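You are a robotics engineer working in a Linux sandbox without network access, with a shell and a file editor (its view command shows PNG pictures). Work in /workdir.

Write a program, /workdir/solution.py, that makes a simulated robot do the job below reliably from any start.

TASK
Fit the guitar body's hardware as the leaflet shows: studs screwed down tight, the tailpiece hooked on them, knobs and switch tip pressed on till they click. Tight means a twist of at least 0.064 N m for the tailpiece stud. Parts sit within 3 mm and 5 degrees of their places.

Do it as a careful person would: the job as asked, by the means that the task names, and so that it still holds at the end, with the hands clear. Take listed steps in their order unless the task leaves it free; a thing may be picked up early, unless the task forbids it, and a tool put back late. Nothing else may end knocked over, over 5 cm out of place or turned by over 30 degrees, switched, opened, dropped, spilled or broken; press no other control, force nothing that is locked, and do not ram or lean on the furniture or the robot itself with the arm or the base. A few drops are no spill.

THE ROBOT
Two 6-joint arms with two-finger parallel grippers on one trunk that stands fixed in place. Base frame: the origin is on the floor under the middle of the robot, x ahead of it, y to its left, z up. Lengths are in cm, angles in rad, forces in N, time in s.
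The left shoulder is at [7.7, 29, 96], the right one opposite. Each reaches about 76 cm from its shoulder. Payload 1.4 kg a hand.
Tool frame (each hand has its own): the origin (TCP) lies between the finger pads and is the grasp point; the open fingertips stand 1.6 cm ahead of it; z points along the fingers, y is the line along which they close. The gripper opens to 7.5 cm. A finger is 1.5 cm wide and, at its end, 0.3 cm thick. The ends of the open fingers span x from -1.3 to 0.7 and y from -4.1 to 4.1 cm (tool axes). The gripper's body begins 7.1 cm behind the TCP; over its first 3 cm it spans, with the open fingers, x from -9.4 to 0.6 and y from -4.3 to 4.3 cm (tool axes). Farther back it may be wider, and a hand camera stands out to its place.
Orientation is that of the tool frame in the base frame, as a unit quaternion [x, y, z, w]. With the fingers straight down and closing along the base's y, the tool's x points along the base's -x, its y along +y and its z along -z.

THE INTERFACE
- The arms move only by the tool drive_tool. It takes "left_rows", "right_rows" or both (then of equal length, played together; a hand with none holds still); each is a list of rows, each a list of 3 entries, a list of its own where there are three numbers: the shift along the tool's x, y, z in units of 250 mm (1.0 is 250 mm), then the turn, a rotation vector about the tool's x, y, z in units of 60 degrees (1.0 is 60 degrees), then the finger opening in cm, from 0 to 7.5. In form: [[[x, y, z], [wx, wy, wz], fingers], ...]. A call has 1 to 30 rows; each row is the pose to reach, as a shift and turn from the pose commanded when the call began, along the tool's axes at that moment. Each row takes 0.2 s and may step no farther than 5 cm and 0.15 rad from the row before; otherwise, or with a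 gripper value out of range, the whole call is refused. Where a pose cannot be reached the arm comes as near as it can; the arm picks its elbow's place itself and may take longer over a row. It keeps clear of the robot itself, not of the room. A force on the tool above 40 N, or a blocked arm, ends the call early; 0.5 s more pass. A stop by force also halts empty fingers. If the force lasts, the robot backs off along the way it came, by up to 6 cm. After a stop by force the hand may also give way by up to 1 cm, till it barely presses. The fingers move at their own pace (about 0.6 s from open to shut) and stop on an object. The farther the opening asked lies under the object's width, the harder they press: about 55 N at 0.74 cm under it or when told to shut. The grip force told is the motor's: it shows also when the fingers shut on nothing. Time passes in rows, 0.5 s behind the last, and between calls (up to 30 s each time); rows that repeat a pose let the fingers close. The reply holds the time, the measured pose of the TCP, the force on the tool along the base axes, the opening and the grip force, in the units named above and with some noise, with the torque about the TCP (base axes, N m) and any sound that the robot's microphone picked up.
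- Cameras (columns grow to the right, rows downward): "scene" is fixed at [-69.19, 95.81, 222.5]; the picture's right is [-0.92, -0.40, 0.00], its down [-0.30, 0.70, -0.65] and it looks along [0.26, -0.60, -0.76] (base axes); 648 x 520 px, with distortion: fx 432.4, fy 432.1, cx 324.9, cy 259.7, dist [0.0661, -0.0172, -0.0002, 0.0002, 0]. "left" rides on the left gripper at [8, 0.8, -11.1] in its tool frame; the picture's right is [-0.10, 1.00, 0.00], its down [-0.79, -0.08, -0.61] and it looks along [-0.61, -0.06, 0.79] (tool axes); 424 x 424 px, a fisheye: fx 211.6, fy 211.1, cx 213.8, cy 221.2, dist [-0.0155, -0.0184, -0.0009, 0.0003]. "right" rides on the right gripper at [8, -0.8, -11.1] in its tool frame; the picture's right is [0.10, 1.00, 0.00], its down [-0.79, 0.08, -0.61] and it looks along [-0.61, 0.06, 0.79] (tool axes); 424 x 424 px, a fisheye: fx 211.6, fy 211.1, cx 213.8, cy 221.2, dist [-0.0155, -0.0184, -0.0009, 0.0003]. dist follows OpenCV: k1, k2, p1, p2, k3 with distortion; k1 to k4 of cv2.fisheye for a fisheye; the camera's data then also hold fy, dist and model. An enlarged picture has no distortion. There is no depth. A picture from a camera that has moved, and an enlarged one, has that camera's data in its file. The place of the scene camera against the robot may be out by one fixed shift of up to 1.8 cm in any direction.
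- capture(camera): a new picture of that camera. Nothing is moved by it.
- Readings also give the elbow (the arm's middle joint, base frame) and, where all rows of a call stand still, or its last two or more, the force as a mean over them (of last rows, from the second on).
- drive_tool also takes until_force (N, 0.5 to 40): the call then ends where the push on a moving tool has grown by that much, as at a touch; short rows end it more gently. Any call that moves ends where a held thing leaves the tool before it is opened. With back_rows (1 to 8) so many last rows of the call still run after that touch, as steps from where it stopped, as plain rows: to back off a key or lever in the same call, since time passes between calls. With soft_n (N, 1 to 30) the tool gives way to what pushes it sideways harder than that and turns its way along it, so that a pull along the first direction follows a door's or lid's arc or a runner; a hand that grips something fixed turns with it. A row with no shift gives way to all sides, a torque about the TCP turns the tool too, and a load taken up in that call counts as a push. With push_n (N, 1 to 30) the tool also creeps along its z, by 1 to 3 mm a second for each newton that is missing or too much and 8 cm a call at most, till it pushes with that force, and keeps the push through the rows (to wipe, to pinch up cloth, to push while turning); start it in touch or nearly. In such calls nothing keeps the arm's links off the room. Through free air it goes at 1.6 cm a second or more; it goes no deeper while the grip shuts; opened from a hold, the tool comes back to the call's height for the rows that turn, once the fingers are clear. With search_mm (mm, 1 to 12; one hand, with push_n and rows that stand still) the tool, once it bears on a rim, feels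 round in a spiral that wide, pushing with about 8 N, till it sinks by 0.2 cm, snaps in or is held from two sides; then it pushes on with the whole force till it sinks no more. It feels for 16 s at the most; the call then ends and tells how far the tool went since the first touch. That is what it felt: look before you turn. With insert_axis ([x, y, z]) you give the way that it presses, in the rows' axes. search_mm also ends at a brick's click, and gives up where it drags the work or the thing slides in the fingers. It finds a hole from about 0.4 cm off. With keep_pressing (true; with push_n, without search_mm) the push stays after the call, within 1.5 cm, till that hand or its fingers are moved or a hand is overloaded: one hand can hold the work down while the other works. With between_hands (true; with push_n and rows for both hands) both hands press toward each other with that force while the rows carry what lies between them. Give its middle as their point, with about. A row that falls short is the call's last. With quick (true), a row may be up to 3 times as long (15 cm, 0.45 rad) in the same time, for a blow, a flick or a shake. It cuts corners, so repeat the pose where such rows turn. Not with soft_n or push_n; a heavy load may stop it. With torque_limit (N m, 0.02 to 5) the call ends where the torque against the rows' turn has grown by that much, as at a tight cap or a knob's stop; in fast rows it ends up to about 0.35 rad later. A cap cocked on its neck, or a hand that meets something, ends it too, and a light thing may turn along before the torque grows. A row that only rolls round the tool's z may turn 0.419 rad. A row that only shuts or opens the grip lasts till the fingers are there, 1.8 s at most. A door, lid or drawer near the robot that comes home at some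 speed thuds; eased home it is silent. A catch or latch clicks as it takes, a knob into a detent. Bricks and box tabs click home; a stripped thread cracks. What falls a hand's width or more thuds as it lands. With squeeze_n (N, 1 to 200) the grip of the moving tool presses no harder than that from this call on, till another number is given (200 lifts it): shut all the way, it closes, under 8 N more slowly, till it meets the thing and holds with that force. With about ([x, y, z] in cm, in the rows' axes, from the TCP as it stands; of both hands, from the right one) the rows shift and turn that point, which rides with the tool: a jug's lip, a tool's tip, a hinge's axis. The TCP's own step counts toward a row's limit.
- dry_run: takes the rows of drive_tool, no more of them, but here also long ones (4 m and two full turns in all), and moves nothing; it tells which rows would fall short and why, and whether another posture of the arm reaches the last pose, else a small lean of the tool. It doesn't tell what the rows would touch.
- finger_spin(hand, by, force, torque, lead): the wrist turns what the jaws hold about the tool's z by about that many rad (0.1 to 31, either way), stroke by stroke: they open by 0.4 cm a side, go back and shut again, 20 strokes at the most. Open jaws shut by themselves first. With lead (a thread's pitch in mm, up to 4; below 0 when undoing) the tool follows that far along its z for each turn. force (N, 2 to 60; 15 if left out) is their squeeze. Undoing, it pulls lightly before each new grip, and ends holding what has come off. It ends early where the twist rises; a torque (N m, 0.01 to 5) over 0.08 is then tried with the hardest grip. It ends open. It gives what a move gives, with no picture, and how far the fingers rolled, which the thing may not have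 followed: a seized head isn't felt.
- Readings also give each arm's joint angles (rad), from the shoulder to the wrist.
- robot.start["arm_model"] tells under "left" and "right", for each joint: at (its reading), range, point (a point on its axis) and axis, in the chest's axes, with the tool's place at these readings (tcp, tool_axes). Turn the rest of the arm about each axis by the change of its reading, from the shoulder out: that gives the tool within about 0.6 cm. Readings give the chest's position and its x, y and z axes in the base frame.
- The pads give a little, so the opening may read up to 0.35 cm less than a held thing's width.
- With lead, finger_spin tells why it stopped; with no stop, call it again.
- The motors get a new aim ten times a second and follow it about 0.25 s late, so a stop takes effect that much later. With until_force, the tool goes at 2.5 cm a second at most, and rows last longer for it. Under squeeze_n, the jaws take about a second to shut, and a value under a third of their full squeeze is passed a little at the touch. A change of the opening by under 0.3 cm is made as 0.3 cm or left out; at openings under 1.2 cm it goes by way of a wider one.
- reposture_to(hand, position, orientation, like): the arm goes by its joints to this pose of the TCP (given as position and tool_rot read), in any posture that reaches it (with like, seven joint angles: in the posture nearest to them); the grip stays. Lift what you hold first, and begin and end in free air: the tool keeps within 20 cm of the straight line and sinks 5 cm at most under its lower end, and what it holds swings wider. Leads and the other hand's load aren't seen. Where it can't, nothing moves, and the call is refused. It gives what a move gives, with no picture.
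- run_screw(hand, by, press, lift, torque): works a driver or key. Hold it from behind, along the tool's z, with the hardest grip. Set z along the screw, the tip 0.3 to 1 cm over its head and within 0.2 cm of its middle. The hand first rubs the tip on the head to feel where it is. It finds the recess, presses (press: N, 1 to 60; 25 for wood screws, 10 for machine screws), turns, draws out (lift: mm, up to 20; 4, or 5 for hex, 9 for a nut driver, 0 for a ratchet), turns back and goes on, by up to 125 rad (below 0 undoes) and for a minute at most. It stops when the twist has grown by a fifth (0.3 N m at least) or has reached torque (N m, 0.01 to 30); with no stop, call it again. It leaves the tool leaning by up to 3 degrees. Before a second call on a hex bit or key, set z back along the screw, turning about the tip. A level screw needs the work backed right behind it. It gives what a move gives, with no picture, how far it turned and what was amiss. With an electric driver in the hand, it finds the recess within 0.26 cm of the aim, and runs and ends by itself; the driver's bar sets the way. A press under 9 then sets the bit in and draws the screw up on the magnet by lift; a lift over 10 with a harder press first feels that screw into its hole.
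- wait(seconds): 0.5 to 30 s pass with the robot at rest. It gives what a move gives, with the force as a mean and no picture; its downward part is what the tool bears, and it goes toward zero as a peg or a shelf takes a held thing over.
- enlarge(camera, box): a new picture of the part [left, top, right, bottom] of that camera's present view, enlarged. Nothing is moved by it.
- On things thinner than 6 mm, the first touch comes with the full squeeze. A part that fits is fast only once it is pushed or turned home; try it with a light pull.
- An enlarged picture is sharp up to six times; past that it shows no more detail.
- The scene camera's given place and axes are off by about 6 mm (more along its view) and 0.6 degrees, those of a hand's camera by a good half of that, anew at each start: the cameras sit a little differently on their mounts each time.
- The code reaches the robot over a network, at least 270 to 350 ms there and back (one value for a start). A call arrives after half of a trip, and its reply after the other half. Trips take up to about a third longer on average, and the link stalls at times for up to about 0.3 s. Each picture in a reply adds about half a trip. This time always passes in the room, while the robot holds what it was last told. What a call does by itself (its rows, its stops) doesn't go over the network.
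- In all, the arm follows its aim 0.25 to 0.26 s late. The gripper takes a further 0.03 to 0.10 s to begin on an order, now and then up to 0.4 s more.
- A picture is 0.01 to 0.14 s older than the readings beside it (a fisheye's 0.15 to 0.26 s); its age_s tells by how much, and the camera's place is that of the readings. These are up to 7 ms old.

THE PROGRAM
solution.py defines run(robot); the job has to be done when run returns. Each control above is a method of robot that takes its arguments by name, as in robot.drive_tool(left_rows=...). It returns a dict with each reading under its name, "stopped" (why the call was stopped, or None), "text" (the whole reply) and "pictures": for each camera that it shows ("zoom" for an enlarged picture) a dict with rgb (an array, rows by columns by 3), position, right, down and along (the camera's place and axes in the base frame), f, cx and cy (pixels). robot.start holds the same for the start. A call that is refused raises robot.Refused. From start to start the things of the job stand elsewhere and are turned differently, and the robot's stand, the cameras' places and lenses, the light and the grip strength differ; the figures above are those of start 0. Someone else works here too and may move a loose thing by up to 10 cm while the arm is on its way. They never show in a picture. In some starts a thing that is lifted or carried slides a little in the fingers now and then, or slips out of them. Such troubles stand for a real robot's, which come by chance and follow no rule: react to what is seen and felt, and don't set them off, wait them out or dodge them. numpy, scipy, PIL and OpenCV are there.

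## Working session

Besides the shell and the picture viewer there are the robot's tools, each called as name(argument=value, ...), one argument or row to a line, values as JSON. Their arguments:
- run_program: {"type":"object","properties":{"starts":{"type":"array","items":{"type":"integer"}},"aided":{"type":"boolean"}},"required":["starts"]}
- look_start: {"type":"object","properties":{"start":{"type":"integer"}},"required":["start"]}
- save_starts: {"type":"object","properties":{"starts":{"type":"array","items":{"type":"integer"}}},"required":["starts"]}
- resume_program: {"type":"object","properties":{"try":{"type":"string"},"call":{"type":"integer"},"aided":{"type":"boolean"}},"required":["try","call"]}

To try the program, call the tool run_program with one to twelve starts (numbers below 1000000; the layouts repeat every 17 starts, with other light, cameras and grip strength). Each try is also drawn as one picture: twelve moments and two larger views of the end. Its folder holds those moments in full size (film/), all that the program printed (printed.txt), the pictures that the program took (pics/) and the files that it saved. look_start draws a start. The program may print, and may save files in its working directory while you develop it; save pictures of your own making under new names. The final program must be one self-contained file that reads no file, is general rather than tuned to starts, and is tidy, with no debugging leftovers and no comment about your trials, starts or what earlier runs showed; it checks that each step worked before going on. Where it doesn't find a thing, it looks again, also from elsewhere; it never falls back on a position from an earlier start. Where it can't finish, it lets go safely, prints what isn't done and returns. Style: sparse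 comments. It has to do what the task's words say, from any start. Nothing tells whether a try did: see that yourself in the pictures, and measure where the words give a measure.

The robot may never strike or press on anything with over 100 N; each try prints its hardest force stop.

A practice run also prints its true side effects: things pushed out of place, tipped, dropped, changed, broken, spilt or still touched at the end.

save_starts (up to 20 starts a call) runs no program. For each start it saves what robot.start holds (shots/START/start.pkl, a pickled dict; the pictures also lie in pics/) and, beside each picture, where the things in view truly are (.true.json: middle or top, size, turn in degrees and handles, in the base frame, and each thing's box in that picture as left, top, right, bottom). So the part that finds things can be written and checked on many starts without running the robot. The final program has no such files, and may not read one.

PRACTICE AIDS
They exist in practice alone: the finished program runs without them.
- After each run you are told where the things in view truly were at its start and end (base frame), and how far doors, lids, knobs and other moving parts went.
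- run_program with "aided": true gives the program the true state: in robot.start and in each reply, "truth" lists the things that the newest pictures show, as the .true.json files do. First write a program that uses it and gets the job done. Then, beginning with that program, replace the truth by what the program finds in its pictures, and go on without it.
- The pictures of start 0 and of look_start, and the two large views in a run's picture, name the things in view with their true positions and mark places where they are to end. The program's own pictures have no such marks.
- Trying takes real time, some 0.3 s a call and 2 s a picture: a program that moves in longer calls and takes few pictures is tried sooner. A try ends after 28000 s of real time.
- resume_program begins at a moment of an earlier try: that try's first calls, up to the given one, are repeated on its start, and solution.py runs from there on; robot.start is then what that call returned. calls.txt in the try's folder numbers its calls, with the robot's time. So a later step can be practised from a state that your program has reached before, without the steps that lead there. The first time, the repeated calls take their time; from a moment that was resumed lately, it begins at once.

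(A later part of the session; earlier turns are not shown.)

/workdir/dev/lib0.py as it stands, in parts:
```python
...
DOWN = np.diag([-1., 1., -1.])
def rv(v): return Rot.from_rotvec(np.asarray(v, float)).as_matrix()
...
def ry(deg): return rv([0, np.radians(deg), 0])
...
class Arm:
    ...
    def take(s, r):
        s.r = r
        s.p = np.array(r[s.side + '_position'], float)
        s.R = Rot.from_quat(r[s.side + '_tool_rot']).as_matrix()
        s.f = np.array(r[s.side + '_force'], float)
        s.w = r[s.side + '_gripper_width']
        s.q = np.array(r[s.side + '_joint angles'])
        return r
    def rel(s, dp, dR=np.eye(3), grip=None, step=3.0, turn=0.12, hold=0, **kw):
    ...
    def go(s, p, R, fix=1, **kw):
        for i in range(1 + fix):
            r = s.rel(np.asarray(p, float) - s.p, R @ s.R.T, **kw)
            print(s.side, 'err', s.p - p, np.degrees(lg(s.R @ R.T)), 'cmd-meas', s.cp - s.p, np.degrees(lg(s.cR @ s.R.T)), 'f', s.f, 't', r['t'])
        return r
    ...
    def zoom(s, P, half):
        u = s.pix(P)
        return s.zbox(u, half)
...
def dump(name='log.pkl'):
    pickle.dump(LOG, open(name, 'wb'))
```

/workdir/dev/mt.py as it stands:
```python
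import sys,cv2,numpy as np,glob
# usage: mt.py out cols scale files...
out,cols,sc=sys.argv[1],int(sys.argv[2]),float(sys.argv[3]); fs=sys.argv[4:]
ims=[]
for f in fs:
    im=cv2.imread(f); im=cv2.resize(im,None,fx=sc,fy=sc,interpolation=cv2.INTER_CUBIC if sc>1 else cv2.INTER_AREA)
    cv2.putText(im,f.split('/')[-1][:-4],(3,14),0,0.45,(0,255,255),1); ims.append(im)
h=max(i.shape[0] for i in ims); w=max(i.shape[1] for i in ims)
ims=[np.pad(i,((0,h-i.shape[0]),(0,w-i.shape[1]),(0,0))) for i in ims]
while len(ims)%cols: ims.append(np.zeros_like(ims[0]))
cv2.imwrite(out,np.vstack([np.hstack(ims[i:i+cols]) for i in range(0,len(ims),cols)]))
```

```bash
cd /workdir; fs=$(ls runs/005_start1/pics/*.png | grep -v 000_); python3 - $fs <<'E'
import sys,cv2,numpy as np
fs=sys.argv[1:10]
ims=[cv2.imread(f)[::-1,::-1] for f in fs]
cv2.imwrite('dev/m.png',np.vstack([np.hstack(ims[i:i+3]) for i in (0,3,6)]))
E
python3 dev/mt.py dev/m2.png 4 1 $(echo "$fs" | tail -n +10)
```

```text
(no output)
```

View /workdir/dev/m.png

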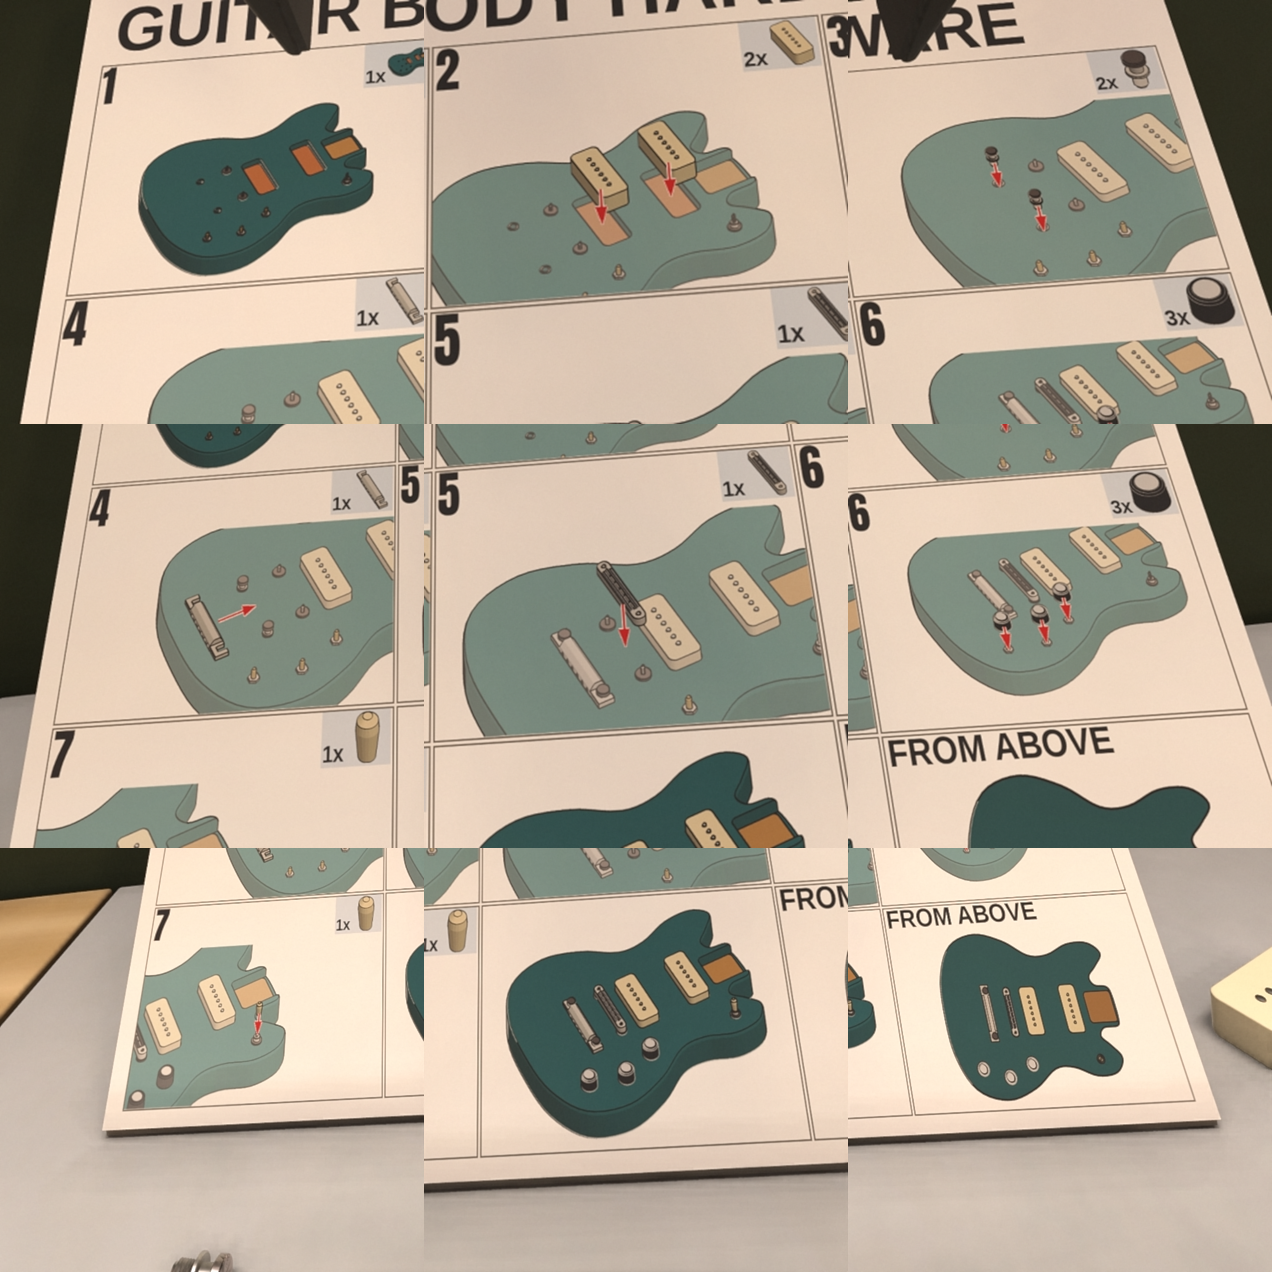

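View /workdir/dev/m2.png

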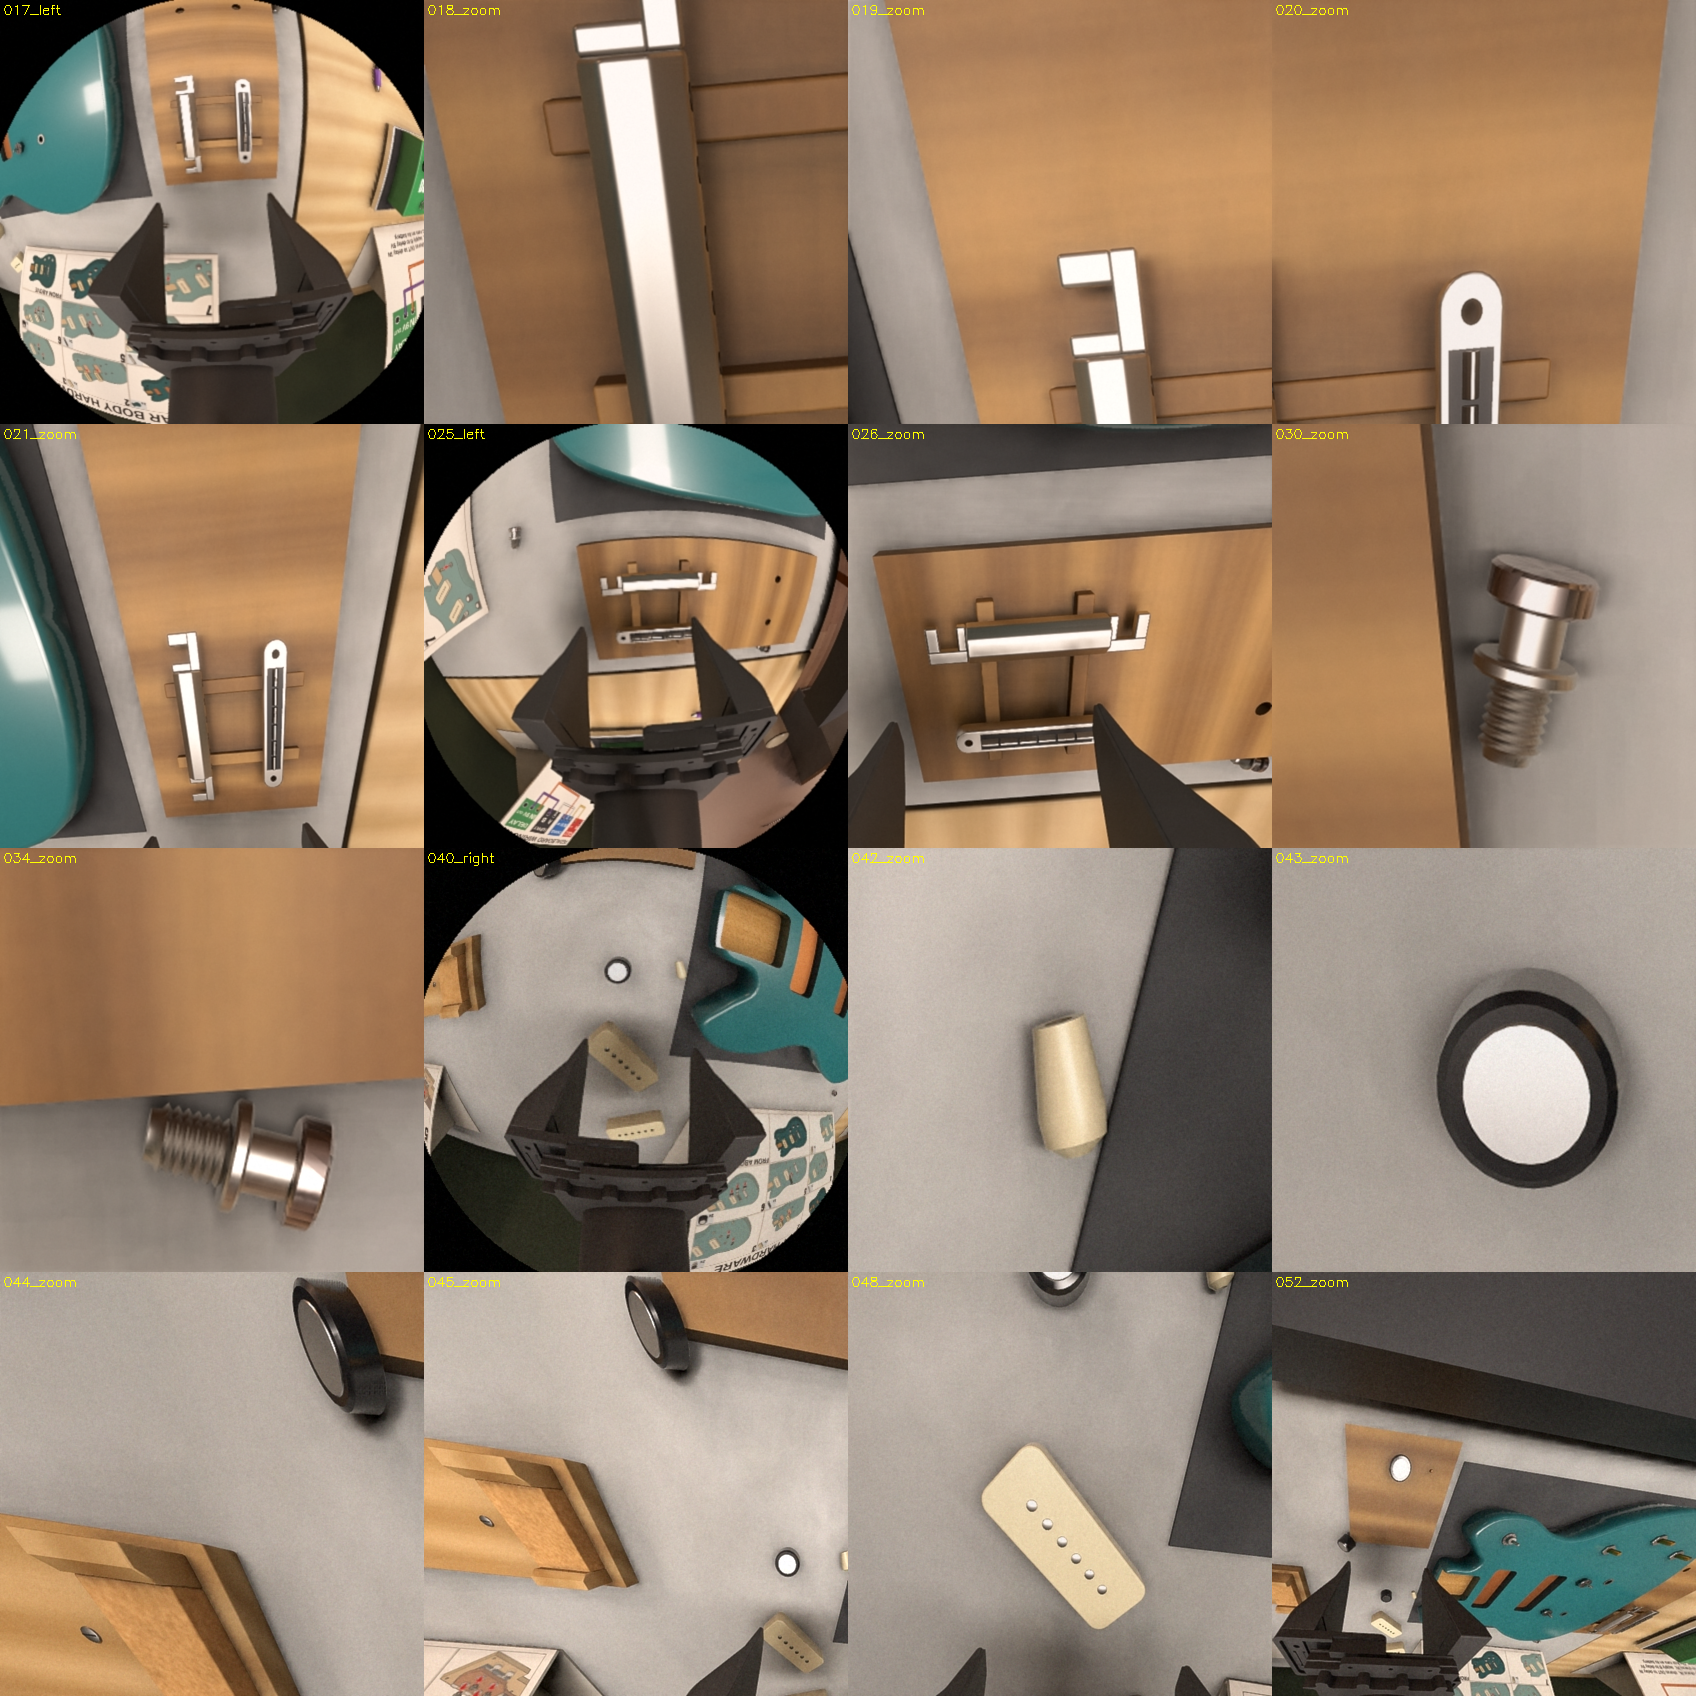

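```bash
cd /workdir; cat > dev/e2.py <<'E'
def run(robot):
    L, R = Arm(robot, 'left'), Arm(robot, 'right')
    D=[]
    def rec(tag):
        D.append(dict(tag=tag,cp=L.cp.copy(),cR=L.cR.copy(),p=L.p,R=L.R,q=L.q,f=L.f,tq=L.r['left_torque'],t=L.r['t']))
    rec('start')
    L.rel(np.array([38,5,88])-L.cp, DOWN@L.cR.T); rec('go')
    for i in range(3):
        L.take(robot.wait(seconds=2)); rec('wait')
    for ax in range(3):
        for sg,n in ((1,10),(-1,20),(1,10)):
            for i in range(n):
                L.rel(np.eye(3)[ax]*sg*0.2); rec('t%d'%ax)
    for ax in range(3):
        for sg,n in ((1,6),(-1,12),(1,6)):
            for i in range(n):
                L.rel(np.zeros(3),rv(np.eye(3)[ax]*sg*0.015)); rec('r%d'%ax)
    pickle.dump((D,robot.start['arm_model']),open('D.pkl','wb'))
E
cat dev/lib0.py dev/e2.py > solution.py; python3 -c "import matplotlib; print(matplotlib.__version__)"; python3 -c "import mujoco"; which gcc g++
```

```text
Traceback (most recent call last):
  File "<string>", line 1, in <module>
    import matplotlib; print(matplotlib.__version__)
    ^^^^^^^^^^^^^^^^^
ModuleNotFoundError: No module named 'matplotlib'
which: no gcc in (/usr/local/sbin:/usr/local/bin:/usr/sbin:/usr/bin:/sbin:/bin)
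which: no g++ in (/usr/local/sbin:/usr/local/bin:/usr/sbin:/usr/bin:/sbin:/bin)
```

run_program(
  starts=[2],
  aided=true,
)

```text
start 2: the program ran to its end; ended at 206 s after 196 calls; force stops 0; side effects: none; picture: runs/006_start2/film.png
truly, at the start (base frame, cm): soapbar pickup middle [44.7, -28.7, 75.1], turned -94.0 degrees; soapbar pickup middle [48.0, -35.2, 75.1], turned -94.0 degrees; tailpiece middle [46.5, 24.1, 77.0], turned -90.0 degrees; bridge middle [46.5, 29.5, 76.9], turned -90.0 degrees; tailpiece stud middle [22.8, 22.2, 74.6], turned 99.0 degrees; control knob middle [21.6, -37.1, 74.8], turned -108.0 degrees; control knob middle [21.5, -28.2, 74.8], turned 9.0 degrees; control knob middle [37.3, -45.7, 74.8], turned 35.0 degrees; knob board middle [31.5, -31.5, 74.8], turned -90.0 degrees; guitar body middle [39.5, -2.0, 77.3], turned -90.0 degrees; parts board middle [40.0, 27.0, 75.1], turned -90.0 degrees
truly, at the end (base frame, cm): soapbar pickup middle [44.7, -28.7, 75.1], turned -94.0 degrees; soapbar pickup middle [48.0, -35.2, 75.1], turned -94.0 degrees; tailpiece middle [46.5, 24.1, 77.0], turned -90.0 degrees; bridge middle [46.5, 29.5, 76.9], turned -90.0 degrees; tailpiece stud middle [22.8, 22.2, 74.6], turned 99.0 degrees; control knob middle [21.6, -37.1, 74.8], turned -108.0 degrees; control knob middle [21.5, -28.2, 74.8], turned 9.0 degrees; control knob middle [37.3, -45.7, 74.8], turned 35.0 degrees; guitar body middle [39.5, -2.0, 77.3], turned -90.0 degrees; knob board middle [31.5, -31.5, 74.8], turned -90.0 degrees; parts board middle [40.0, 27.0, 75.1], turned -90.0 degrees; leaflet middle [71.6, -6.6, 87.3], turned -92.0 degrees
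```

```bash
cd /workdir; cat > dev/kin.py <<'E'
import numpy as np
from scipy.spatial.transform import Rotation as Rot
def rv(v): return Rot.from_rotvec(np.asarray(v, float)).as_matrix()
def lg(R): return Rot.from_matrix(R).as_rotvec()
J6=[0,1,3,4,5,6]
class Kin:
    def __init__(s,m):
        s.at=np.array(m['at'])[J6]; s.pt=np.array(m['point'])[J6]+[0,0,96]; s.ax=np.array(m['axis'])[J6]
        s.ax/=np.linalg.norm(s.ax,axis=1)[:,None]
        s.tcp=np.array(m['tcp'])+[0,0,96]; s.R0=Rot.from_matrix(np.array(m['tool_axes']).T).as_matrix(); s.rng=np.array(m['range'])[J6]
    def fk(s,q):
        R,t=np.eye(3),np.zeros(3); A=[];P=[]
        for i in range(6):
            A.append(R@s.ax[i]);P.append(R@s.pt[i]+t)
            Q=rv(s.ax[i]*(q[i]-s.at[i])); t=t+R@(s.pt[i]-Q@s.pt[i]); R=R@Q
        p=R@s.tcp+t; A=np.array(A)
        s.A,s.P=A,np.array(P)
        return p,R@s.R0,np.vstack([np.cross(A,p-np.array(P)).T,A.T])
    def ik(s,p,R,q):
        q=np.array(q,float)
        for i in range(30):
            a,B,J=s.fk(q); e=np.r_[p-a,lg(R@B.T)]
            d=np.linalg.solve(J,e); q+=d/max(1,np.abs(d).max()/0.3)
            if np.abs(d).max()<1e-7: break
        return q
E
cat > dev/a2.py <<'E'
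import pickle,sys; from kin import *
np.set_printoptions(precision=2,suppress=True,linewidth=200)
D,m=pickle.load(open(sys.argv[1],'rb')); K=Kin(m['left'])
for i,d in enumerate(D):
    if i>45 and (i%2 or i>125): continue
    q=np.array(d['q'])[J6]; qc=K.ik(d['cp'],d['cR'],q); qm=K.ik(d['p'],d['R'],q)
    print(d['tag'],d['cp'],d['p']-d['cp'],np.round((q-qc)*1000).astype(int),np.round((qm-q)*1000).astype(int),d['f'])
E
cd dev; python3 a2.py ../runs/006_start2/D.pkl
```

```text
start [27.33  0.18 97.31] [0. 0. 0.] [ 0  2 -3  2  1  1] [ 0 -2  3 -2 -1 -1] [-0.3  0.7 -0.4]
go [38.  5. 88.] [-0.86  0.62  0.22] [  2 -17  25  23  12  23] [ 0 -1  1 -1 -1 -1] [-6.   4.4 -1.6]
wait [38.  5. 88.] [-0.55  0.53  0.26] [  0 -17  20  16  12  12] [ 1  0  0 -1  0 -1] [-6.7  4.4 -1.3]
wait [38.  5. 88.] [-0.52  0.51  0.27] [  0 -17  18  16  12  12] [ 1  2 -1  1  0 -1] [-5.3  4.6 -1. ]
wait [38.  5. 88.] [-0.5   0.5   0.28] [  0 -16  18  16  12  11] [ 1  2 -3  2  0  0] [-5.4  3.2 -0.8]
t0 [38.2  5.  88. ] [-0.43  0.33  0.5 ] [  3 -23  18  11  12  14] [ 0  0  0 -1 -1 -1] [-6.3  5.  -0.8]
t0 [38.4  5.  88. ] [-0.34  0.2   0.5 ] [  3 -22  17   7  12  14] [ 1  1 -2  1 -1 -2] [-6.8  4.4 -1.9]
t0 [38.6  5.  88. ] [-0.41  0.15  0.47] [  6 -24  20   1  12  15] [ 0  1  0  2 -2 -1] [-7.3  4.4 -1.2]
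t0 [38.8  5.  88. ] [-0.22  0.01  0.51] [  7 -23  16  -2  12  12] [-1  0  0 -1 -1  0] [-7.6  4.  -1.8]
t0 [39.  5. 88.] [-0.13 -0.1   0.46] [  8 -21  15  -7  12  13] [-1  0  0  0  0  2] [-8.2  4.3 -1.2]
t0 [39.2  5.  88. ] [-0.01 -0.17  0.44] [  6 -20  14 -11  12  13] [ 1  2 -4  2 -1  0] [-8.1  4.7 -1.6]
t0 [39.4  5.  88. ] [-0.1  -0.16  0.5 ] [  8 -23  17 -12  12  15] [ 0  0 -2  2 -1 -1] [-7.4  5.1 -1.5]
t0 [39.6  5.  88. ] [-0.11 -0.13  0.48] [  8 -24  19 -12  12  15] [-1  0 -1  1 -1 -2] [-8.4  4.7 -1.9]
t0 [39.8  5.  88. ] [-0.04 -0.18  0.5 ] [  6 -22  16 -12  12  14] [ 1  0 -1  2  0  2] [-8.7  4.1 -1.2]
t0 [40.  5. 88.] [-0.07 -0.12  0.49] [  6 -25  19 -13  12  13] [1 0 1 0 0 2] [-8.8  4.4 -1.8]
t0 [39.8  5.  88. ] [ 0.16 -0.12  0.49] [  3 -15   3  -6  12   9] [ 0  1 -2  3 -1  1] [-4.5  2.1 -0.5]
t0 [39.6  5.  88. ] [ 0.35 -0.12  0.49] [ 1 -9 -9 -1 12  6] [ 0  3 -4  4 -1  1] [0.3 0.4 1.2]
t0 [39.4  5.  88. ] [ 0.45 -0.06  0.4 ] [  1  -1 -18   4  10   4] [-1 -2  4 -4  1  1] [ 2.8 -2.1  1.8]
t0 [39.2  5.  88. ] [0.29 0.07 0.13] [ -1   6 -16   8  10   3] [ 0  0 -1  0  1  0] [ 4.  -2.3  1.7]
t0 [39.  5. 88.] [ 0.12  0.24 -0.19] [ -3  12 -13  14  10   1] [ 1  1 -1  0  1 -1] [ 4.9 -3.5  1.9]
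t0 [38.8  5.  88. ] [ 0.11  0.36 -0.35] [ -4  19 -17  17  10  -2] [-1 -2  3 -2 -1 -1] [ 6.6 -3.6  0.5]
t0 [38.6  5.  88. ] [ 0.11  0.44 -0.57] [ -6  25 -20  19  10  -4] [ 0  0  3 -2 -1  0] [ 6.4 -4.9  1.2]
t0 [38.4  5.  88. ] [ 0.13  0.45 -0.79] [ -7  32 -20  20  10  -7] [ 1  1 -1  0  0 -1] [ 6.5 -4.1  0.2]
t0 [38.2  5.  88. ] [-0.07  0.52 -1.06] [ -4  37 -14  18  10  -9] [ 0  1 -2  2  1 -1] [ 8.  -5.   0.7]
t0 [38.  5. 88.] [-0.03  0.55 -1.1 ] [ -5  37 -12  16  10 -12] [ 0  0 -1  0  2 -1] [ 8.  -4.1  0.4]
t0 [37.8  5.  88. ] [ 0.    0.56 -1.1 ] [ -5  35 -12  14  10 -14] [-1  1 -1  1  0  1] [ 8.1 -4.4 -0.4]
t0 [37.6  5.  88. ] [ 0.07  0.54 -1.05] [ -7  37 -16  15  10 -15] [ 1  0 -1  1  1 -1] [ 8.2 -4.4  0.8]
t0 [37.4  5.  88. ] [ 0.11  0.5  -1.04] [ -6  39 -21  17  10 -15] [ 0  0  0  1  1 -1] [ 7.3 -4.1  0.2]
t0 [37.2  5.  88. ] [ 0.09  0.53 -0.98] [ -6  37 -18  17  10 -15] [ 0  0 -1  1  1 -1] [ 7.6 -4.8  1. ]
t0 [37.  5. 88.] [ 0.14  0.51 -0.93] [ -8  37 -21  19  10 -15] [ 1 -1  1 -2  0 -2] [ 7.4 -5.2 -0.4]
t0 [36.8  5.  88. ] [ 0.1   0.5  -1.01] [ -7  39 -20  18  10 -13] [ 1  0  1  0  1 -2] [ 8.1 -4.8  0.2]
t0 [36.6  5.  88. ] [ 0.05  0.53 -0.93] [ -6  35 -18  19  10 -14] [ 1  1  0 -1  1 -1] [ 7.4 -4.3 -0.9]
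t0 [36.4  5.  88. ] [ 0.12  0.51 -0.95] [ -7  39 -20  18  10 -16] [ 1  0 -2  1  1  0] [ 8.  -5.3  0.4]
t0 [36.2  5.  88. ] [ 0.1   0.51 -0.94] [ -6  37 -17  17  10 -15] [ 0  0 -1  0  2 -1] [ 7.1 -4.8  0.6]
t0 [36.  5. 88.] [ 0.09  0.51 -0.94] [ -7  34 -16  16  10 -15] [ 1  0  1 -2  0 -1] [ 7.6 -4.1 -0.3]
t0 [36.2  5.  88. ] [-0.11  0.5  -0.89] [ -3  28  -5  12  10 -12] [-1  0 -1  0  0 -1] [ 4.5 -3.2 -0.4]
t0 [36.4  5.  88. ] [-0.3   0.49 -0.89] [-2 21  4  7 10 -9] [ 1  1  0  0  0 -1] [ 0.6  0.4 -0.7]
t0 [36.6  5.  88. ] [-0.48  0.53 -0.88] [ 1 14 15  5 10 -6] [ 0  0  1 -1  0 -1] [-1.1  1.6 -0.8]
t0 [36.8  5.  88. ] [-0.5   0.48 -0.78] [ 2  9 20  1 10 -3] [-1 -1  2 -2 -1 -1] [-2.8  2.1 -2.6]
t0 [37.  5. 88.] [-0.41  0.36 -0.58] [ 3  2 21 -4 10 -2] [ 0  0  0  0  0 -1] [-4.1  2.3 -2.1]
t0 [37.2  5.  88. ] [-0.31  0.17 -0.3 ] [ 6 -3 19 -7 10  1] [-1 -3  2 -2  0  0] [-3.9  3.7 -1.6]
t0 [37.4  5.  88. ] [-0.08 -0.05  0.03] [  6 -10  13 -11  10   3] [-1 -1  1 -1 -2  0] [-5.9  4.1 -1.6]
t0 [37.6  5.  88. ] [-0.17 -0.06  0.11] [  7 -17  19 -15  10   6] [ 0  0  1  1 -1 -1] [-6.2  4.3 -0.5]
t0 [37.8  5.  88. ] [-0.05 -0.07  0.38] [  7 -23  17 -14  10   9] [-1  1  1  0  0 -1] [-7.3  3.8 -0.3]
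t0 [38.  5. 88.] [-0.11 -0.17  0.41] [  7 -23  18 -12  10  11] [ 1  1  0 -1  0  1] [-7.4  3.9 -1.6]
t1 [38.   5.2 88. ] [-0.05 -0.22  0.42] [  8 -18   9  -8  10  15] [ 0 -1  2 -3  0 -1] [-5.3  3.7 -1.2]
t1 [38.   5.4 88. ] [ 0.1  -0.27  0.46] [  6 -13   1  -5  10  17] [ 1  0 -1  1 -1 -2] [-3.6  1.1 -0.8]
t1 [38.   5.8 88. ] [ 0.23 -0.46  0.41] [  8  -3 -13   1  10  17] [ 1  0 -1 -1 -1 -1] [ 0.3 -0.9 -0.1]
t1 [38.   6.2 88. ] [ 0.13 -0.35  0.16] [  7   5 -17   6  10  18] [1 0 0 1 0 0] [ 3.8 -3.1  1. ]
t1 [38.   6.6 88. ] [-0.08 -0.16 -0.2 ] [  8  14 -14  12  10  17] [-1 -1  2 -1 -1 -2] [ 4.5 -4.   1.6]
t1 [38.  7. 88.] [-0.27 -0.04 -0.53] [  7  21 -12  16  10  16] [ 0  0  2 -1  0  0] [ 5.  -4.6  0.2]
t1 [38.   6.6 88. ] [-0.28  0.31 -0.53] [ 1 14  3 10 10  8] [ 0 -1  0  0  0 -1] [ 2.2 -0.8 -1.7]
t1 [38.   6.2 88. ] [-0.36  0.58 -0.53] [-3  5 18  4 10  0] [ 0 -1  0  0 -1  1] [-2.7  2.3 -1.8]
t1 [38.   5.8 88. ] [-0.18  0.64 -0.29] [-6 -4 22 -3 10 -6] [-1  1 -3  3 -1 -1] [-3.6  3.5 -2.3]
t1 [38.   5.4 88. ] [0.01 0.52 0.07] [ -6 -14  20  -7  10 -13] [ 0  0 -1  0 -2 -1] [-5.   3.9 -2.4]
t1 [38.  5. 88.] [0.2  0.44 0.38] [ -7 -23  22 -14   9 -16] [ 0 -2  1 -2  0  1] [-6.8  5.3 -0.8]
t1 [38.   4.6 88. ] [0.16 0.38 0.38] [ -5 -24  23 -14   9 -14] [ 1  0  0 -2  0 -1] [-7.1  6.2 -1.2]
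t1 [38.   4.2 88. ] [0.15 0.45 0.46] [ -6 -25  22 -12   9 -15] [ 0 -2  3 -3  1  1] [-7.3  5.8 -1.7]
t1 [38.   3.8 88. ] [0.19 0.47 0.44] [ -6 -26  25 -15   9 -15] [-1 -1 -1 -1  1  0] [-5.9  5.7 -1.5]
t1 [38.   3.4 88. ] [0.25 0.48 0.56] [ -8 -28  23 -13   9 -17] [ 0  1 -2  1 -1  1] [-6.5  6.9 -1.3]
t1 [38.  3. 88.] [0.22 0.41 0.47] [ -6 -25  21 -14   9 -15] [ 0 -1  2 -1 -1  1] [-6.6  6.3 -1.2]
t1 [38.   3.4 88. ] [0.23 0.04 0.47] [  1 -14   2  -6   9  -8] [-1 -2  2 -2 -1  0] [-1.5  1.4 -0.1]
t1 [38.   3.8 88. ] [ 0.35 -0.22  0.45] [  3  -5 -15   1   9  -3] [ 0  1  0 -1 -1  0] [ 1.3 -1.8  1.7]
t1 [38.   4.2 88. ] [ 0.01 -0.2   0.09] [  6   6 -14   9   9   4] [ 0 -2  3 -3 -1  0] [ 3.8 -3.1  1.3]
t1 [38.   4.6 88. ] [-0.14 -0.08 -0.26] [  7  16 -16  16   9  12] [-1 -1  2 -1 -1  0] [ 5.5 -4.3  1.4]
t1 [38.  5. 88.] [-0.31  0.   -0.69] [  7  25 -10  16   9  16] [-1  1 -1  1 -1 -2] [ 5.3 -5.1  0.6]
t2 [38.   5.  88.4] [-0.27  0.   -1.07] [ 5 28  1  2  9 14] [ 1  0 -2  0  0  0] [ 4.4 -4.2 -0.2]
t2 [38.   5.  88.8] [-0.28  0.03 -1.44] [  5  30  11 -12   9  14] [ 0  0 -1  1 -1 -1] [ 1.5 -1.6 -1.4]
t2 [38.   5.  89.2] [-0.48  0.14 -1.68] [  5  32  20 -12   9  14] [ 1  0 -2  2 -1  0] [-0.9 -0.9 -2.9]
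t2 [38.   5.  89.6] [-0.41  0.14 -1.74] [  5  34  21 -15   9  14] [ 0 -2 -2  1  0  0] [-0.6 -0.9 -3.6]
t2 [38.  5. 90.] [-0.44  0.17 -1.81] [  5  36  20 -12   9  14] [ 0 -1 -1  1  0 -1] [-0.3  0.2 -2.1]
t2 [38.   5.  89.6] [-0.41  0.16 -1.39] [ 5 32  7  1  9 14] [ 0 -1  0  0 -1 -1] [ 1.3 -2.1 -2. ]
t2 [38.   5.  89.2] [-0.36  0.14 -0.99] [ 5 30 -6 14  9 14] [ 0  0 -1  1  0 -1] [ 2.8 -2.6 -0.9]
t2 [38.   5.  88.8] [-0.19  0.06 -0.64] [  4  26 -17  18   9  14] [ 0  1  0  1 -1 -2] [ 5.7 -4.9  1.4]
t2 [38.   5.  88.4] [-0.02 -0.09 -0.4 ] [  4  24 -22  19   9  14] [ 0  0  0 -2  0 -1] [ 5.5 -5.1  0.5]
t2 [38.  5. 88.] [-0.1  -0.03 -0.33] [  4  21 -19  19   9  14] [ 1  1 -2  2  0 -1] [ 5.2 -4.4  1.5]
t2 [38.   5.  87.6] [-0.09 -0.06 -0.18] [  4  16 -22  21   9  14] [ 1  1  2 -1  1 -1] [ 3.9 -3.3  1. ]
t2 [38.   5.  87.2] [-0.14 -0.01 -0.15] [  4  13 -14  19   9  14] [ 0 -1  1 -2 -1 -2] [ 5.2 -3.7  0.4]
t2 [38.   5.  86.8] [-0.07 -0.01 -0.05] [  4  10 -15  17   9  14] [-1  1 -1  1 -1 -3] [ 3.4 -3.3  0.5]
t2 [38.   5.  86.4] [-0.08 -0.03  0.12] [  4   6 -14  18   9  14] [ 0  0 -1  1 -2 -2] [ 3.7 -3.1  1.3]
t2 [38.  5. 86.] [ 0.04 -0.1   0.3 ] [  4   2 -16  17   9  12] [-1  1 -2  1 -2 -1] [ 2.  -2.2  0.8]
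t2 [38.   5.  86.4] [ 0.06 -0.11 -0.11] [ 4  6 -6  3  9 12] [ 0  0 -1 -1  0  0] [ 1.1 -0.8  1.2]
t2 [38.   5.  86.8] [ 0.06 -0.09 -0.49] [ 4 10  3 -9  9 12] [-1  1 -2  0 -2  1] [-2.   0.6 -1.1]
t2 [38.   5.  87.2] [-0.15  0.06 -0.84] [  2  13  12 -12   9  12] [ 1  0  1 -1 -1  1] [-3.   2.  -2.4]
t2 [38.   5.  87.6] [-0.26  0.14 -1.05] [  4  16  17 -12   9  12] [-1  2 -3  1  0  0] [-2.3  0.9 -2.4]
t2 [38.  5. 88.] [-0.29  0.17 -1.2 ] [  2  19  20 -14   9  12] [ 0  1 -2  1 -2  0] [-1.8  1.3 -2.2]
```

```bash
cd /workdir; cat > dev/e3.py <<'E'
def run(robot):
    L, R = Arm(robot, 'left'), Arm(robot, 'right')
    B=np.array([39.5,-2,78.5])
    R.go([30,-40,100],DOWN,fix=0)
    V=[]
    def view(A,p,Rm,targets):
        A.go(p,Rm,fix=0); A.take(robot.wait(seconds=2))
        for P,h in targets:
            z=A.zoom(B+P,h); V.append(dict(side=A.side,p=A.p,R=A.R,q=A.q,z=z,id=len(V),pose=A.r['t']))
    view(L,B+[0,0,22],ry(30)@DOWN,[([0,0,0],110),([0,9,0],60),([0,-9,0],60)])
    view(L,B+[-2,8,6],DOWN,[([-4,9,0],90),([-4.1,9.5,0],25),([-3.7,5,0],25),([-10,8,0],30)])
    view(L,B+[-4,9,5],ry(-35)@DOWN,[([-4.1,9.5,0],25),([-3.7,5,0],25),([-10,8,0],30)])
    L.go([30,30,100],DOWN,fix=0)
    view(R,B+[-4,-12,6],DOWN,[([-4,-10,0],100),([-8,-15,0],25),([-4,-8,0],40)])
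    view(R,B+[-7,-15,5],ry(-25)@DOWN,[([-8,-15,0],30)])
    pickle.dump((V,robot.start['arm_model']),open('V.pkl','wb'))
E
cat dev/lib0.py dev/e3.py > solution.py
```

```text
(no output)
```

run_program(
  starts=[2],
  aided=true,
)

```text
start 2: the program ran to its end; ended at 35 s after 26 calls; force stops 0; side effects: none; picture: runs/007_start2/film.png
truly, at the start (base frame, cm): soapbar pickup middle [44.7, -28.7, 75.1], turned -94.0 degrees; soapbar pickup middle [48.0, -35.2, 75.1], turned -94.0 degrees; tailpiece middle [46.5, 24.1, 77.0], turned -90.0 degrees; bridge middle [46.5, 29.5, 76.9], turned -90.0 degrees; tailpiece stud middle [22.8, 22.2, 74.6], turned 99.0 degrees; control knob middle [21.6, -37.1, 74.8], turned -108.0 degrees; control knob middle [21.5, -28.2, 74.8], turned 9.0 degrees; control knob middle [37.3, -45.7, 74.8], turned 35.0 degrees; knob board middle [31.5, -31.5, 74.8], turned -90.0 degrees; guitar body middle [39.5, -2.0, 77.3], turned -90.0 degrees; parts board middle [40.0, 27.0, 75.1], turned -90.0 degrees
truly, at the end (base frame, cm): soapbar pickup middle [44.7, -28.7, 75.1], turned -94.0 degrees; soapbar pickup middle [48.0, -35.2, 75.1], turned -94.0 degrees; tailpiece middle [46.5, 24.1, 77.0], turned -90.0 degrees; bridge middle [46.5, 29.5, 76.9], turned -90.0 degrees; tailpiece stud middle [22.8, 22.2, 74.6], turned 99.0 degrees; tailpiece stud middle [63.1, 33.4, 74.6], turned 63.0 degrees; control knob middle [21.6, -37.1, 74.8], turned -108.0 degrees; control knob middle [21.5, -28.2, 74.8], turned 9.0 degrees; control knob middle [37.3, -45.7, 74.8], turned 35.0 degrees; knob board middle [31.5, -31.5, 74.8], turned -90.0 degrees; guitar body middle [39.5, -2.0, 77.3], turned -90.0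 degrees; parts board middle [40.0, 27.0, 75.1], turned -90.0 degrees; purple power lead middle [28.7, 52.5, 74.3]; purple power plug middle [38.5, 48.5, 74.6], turned -90.0 degrees; purple power plug middle [38.5, 56.5, 74.6], turned -90.0 degrees; leaflet middle [71.6, -6.6, 87.3], turned -92.0 degrees
right err [-0.17  0.22 -0.17] [ 0.    -0.458 -1.146] cmd-meas [ 0.17 -0.22  0.17] [0.    0.458 1.146] f [-4.4  1.8 -3.7] t 1.8
left err [-9.63  1.57 -2.69] [ -0.976 -28.51    0.381] cmd-meas [ 9.63 -1.57  2.69] [ 0.976 28.51  -0.381] f [-5.4  5.7 -3.7] t 2.8
left err [ 4.22 -0.23  5.18] [-0.115  2.635  0.917] cmd-meas [ 5.9  -1.71 -2.6 ] [ 0.177 24.502 -0.619] f [-9.9  5.  -1.6] t 9.0
left err [ 2.64  0.52 -3.7 ] [ 1.748  3.896 -1.733] cmd-meas [ 3.   -2.21  0.92] [-0.718 21.154  2.592] f [ 3.9 -2.3 -0.6] t 15.6
left err [-6.96  0.16 -6.59] [ 0.917 -1.718  2.291] cmd-meas [ 8.83 -1.88  7.11] [-0.734 26.125 -0.672] f [-0.7 -0.9 -2.8] t 22.8
right err [-0.71 -0.61  0.35] [0.344 1.375 2.062] cmd-meas [ 0.88  0.39 -0.18] [-0.338 -0.92  -0.915] f [-5.7 -2.4 -0.5] t 25.8
right err [ 0.16 -0.04 -0.59] [-0.522  2.268  0.237] cmd-meas [0.45 0.25 0.4 ] [ 0.403 -2.725 -0.539] f [ 4.4  1.  -1.3] t 31.7
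```

```bash
cd /workdir; python3 dev/mt.py dev/m.png 4 1 $(ls runs/007_start2/pics/*zoom.png)
```

```text
(no output)
```

View /workdir/dev/m.png

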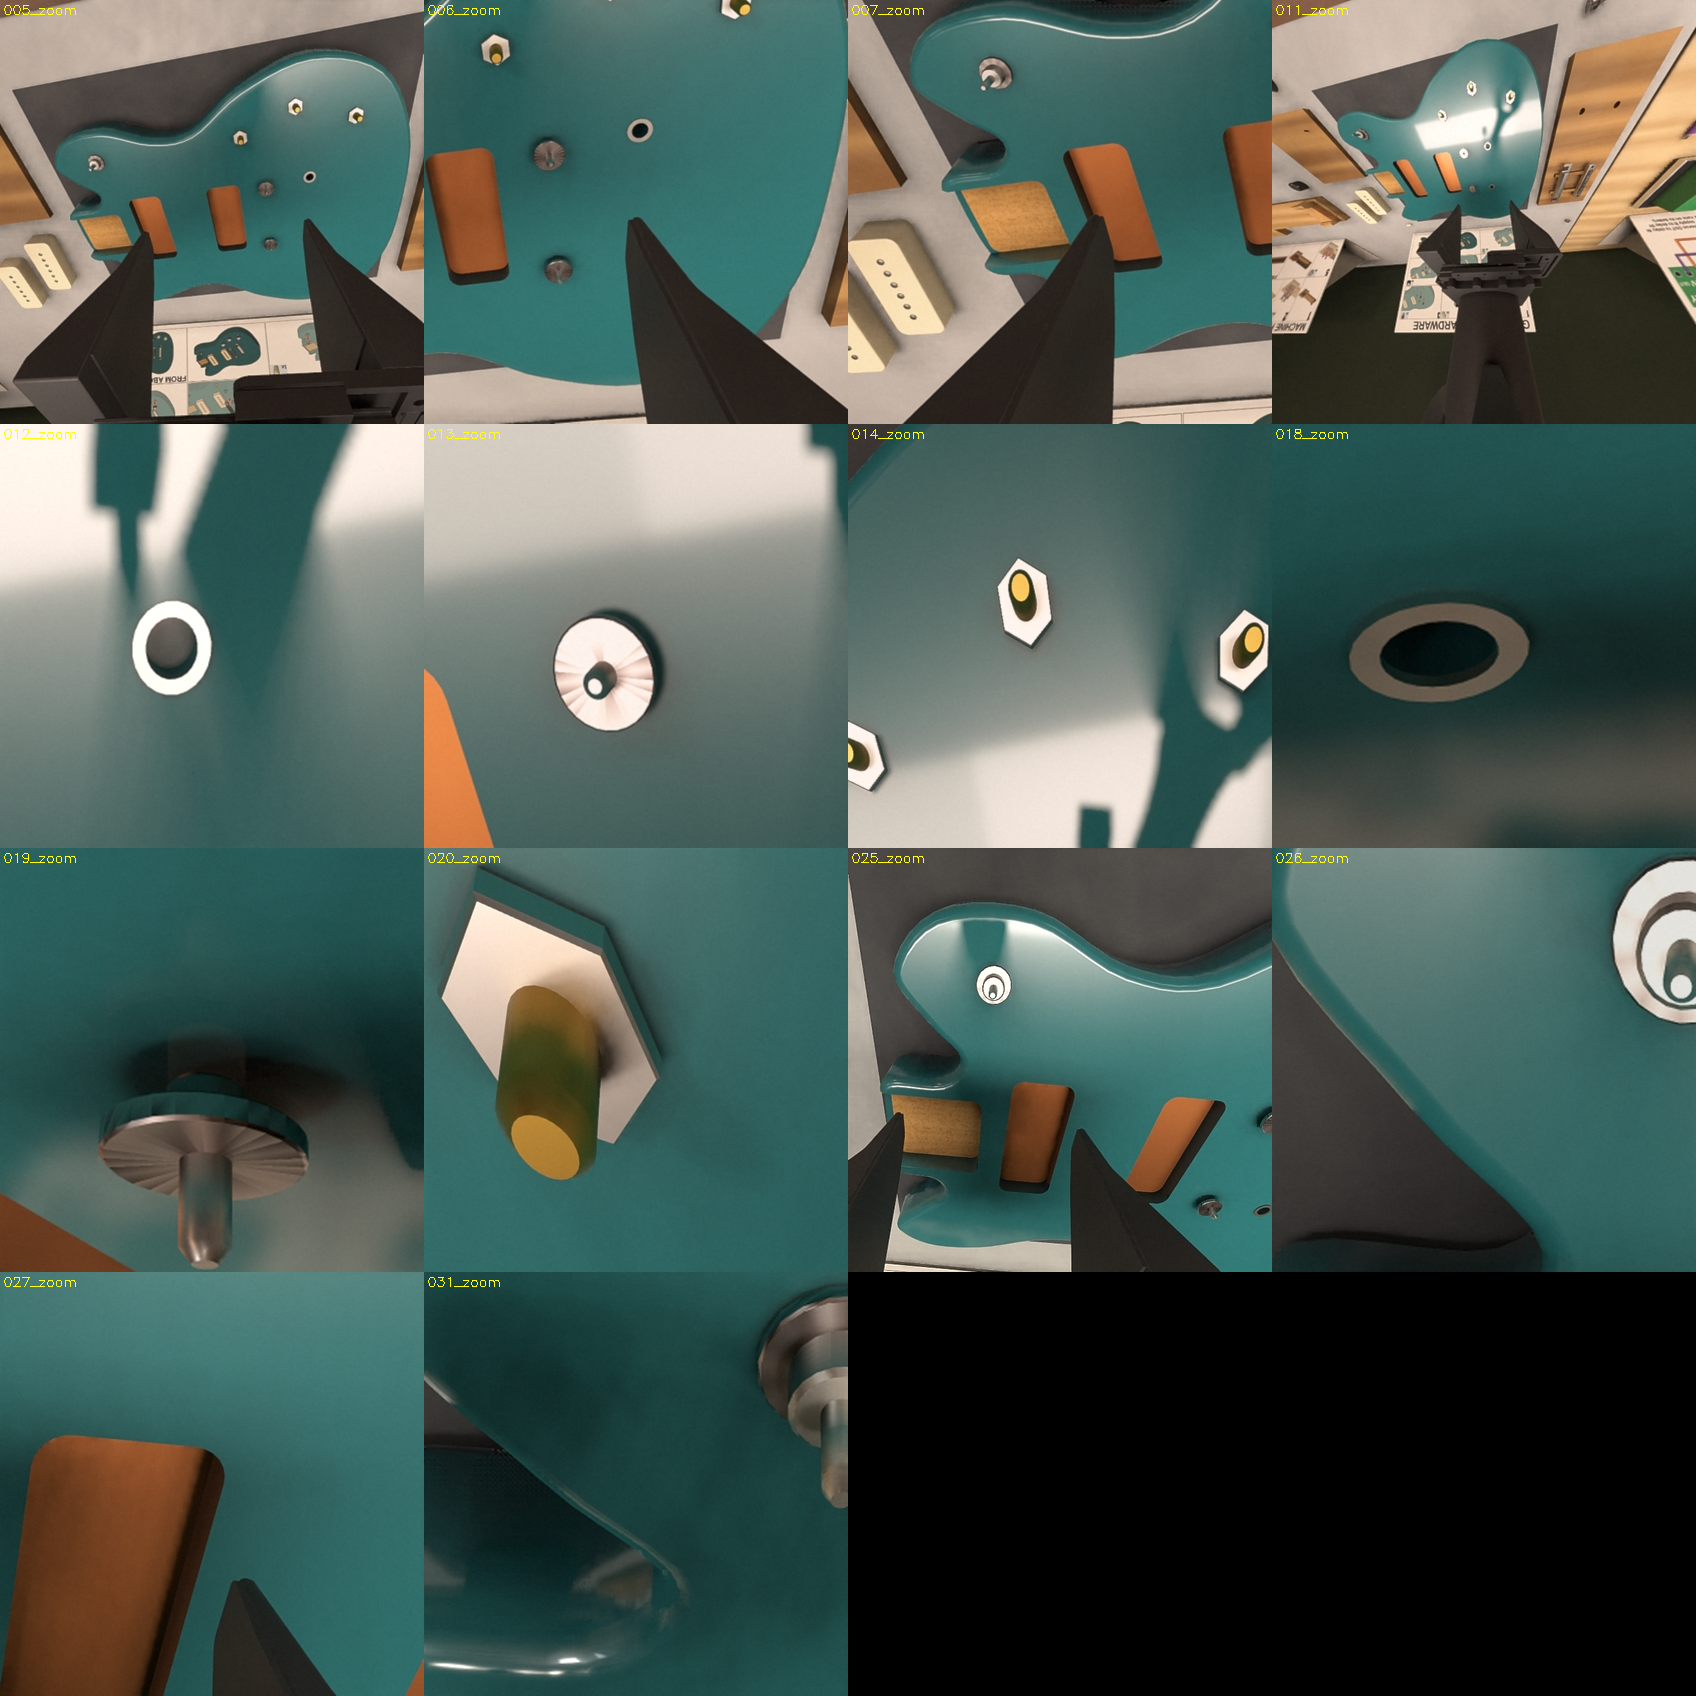

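```bash
cd /workdir/dev; cat > a3.py <<'E'
import pickle,sys; from kin import *
np.set_printoptions(precision=3,suppress=True,linewidth=200)
D,m=pickle.load(open(sys.argv[1],'rb')); K=Kin(m['left'])
X=[];T=[];E=[]
for i,d in enumerate(D):
    q=np.array(d['q'])[J6]; qc=K.ik(d['cp'],d['cR'],q); p,R,J=K.fk(q)
    J=J.copy();J[:3]/=100
    T.append(J.T@np.r_[d['f'],d['tq']]); X.append(qc-q); E.append(np.r_[d['p']-p,lg(d['R']@R.T)*1000])
X,T,E=np.array(X),np.array(T),np.array(E)
print('pose noise',E.mean(0),E.std(0))
for j in range(6):
    A=np.c_[X[:,j],np.ones(len(X))]; c=np.linalg.lstsq(A,T[:,j],rcond=None)[0]
    print(j,'k',c,'res mrad',1000*(T[:,j]-A@c).std()/abs(c[0]),'range',np.percentile(X[:,j],[3,97])*1000, 'tau range',np.percentile(T[:,j],[3,97]))
E
python3 a3.py ../runs/006_start2/D.pkl
```

```text
pose noise [ 0.003 -0.007  0.002 -0.29  -0.176 -0.293] [0.026 0.026 0.029 1.062 1.225 1.229]
0 k [-29.096   0.005] res mrad 7.860654825642282 range [-8.566  7.786] tau range [-0.512  0.536]
1 k [23.168  0.277] res mrad 29.898354896173487 range [-38.352  25.999] tau range [-1.06   1.383]
2 k [-111.569   -0.041] res mrad 6.447707717374612 range [-23.82   22.006] tau range [-2.58   2.846]
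3 k [86.623  0.234] res mrad 9.89274644348152 range [-23.739  18.063] tau range [-2.114  2.16 ]
4 k [1.666 0.035] res mrad 72.0736653720636 range [-18.37   16.925] tau range [-0.188  0.251]
5 k [-6.164 -0.008] res mrad 26.761940103194956 range [-19.984  17.108] tau range [-0.323  0.303]
```

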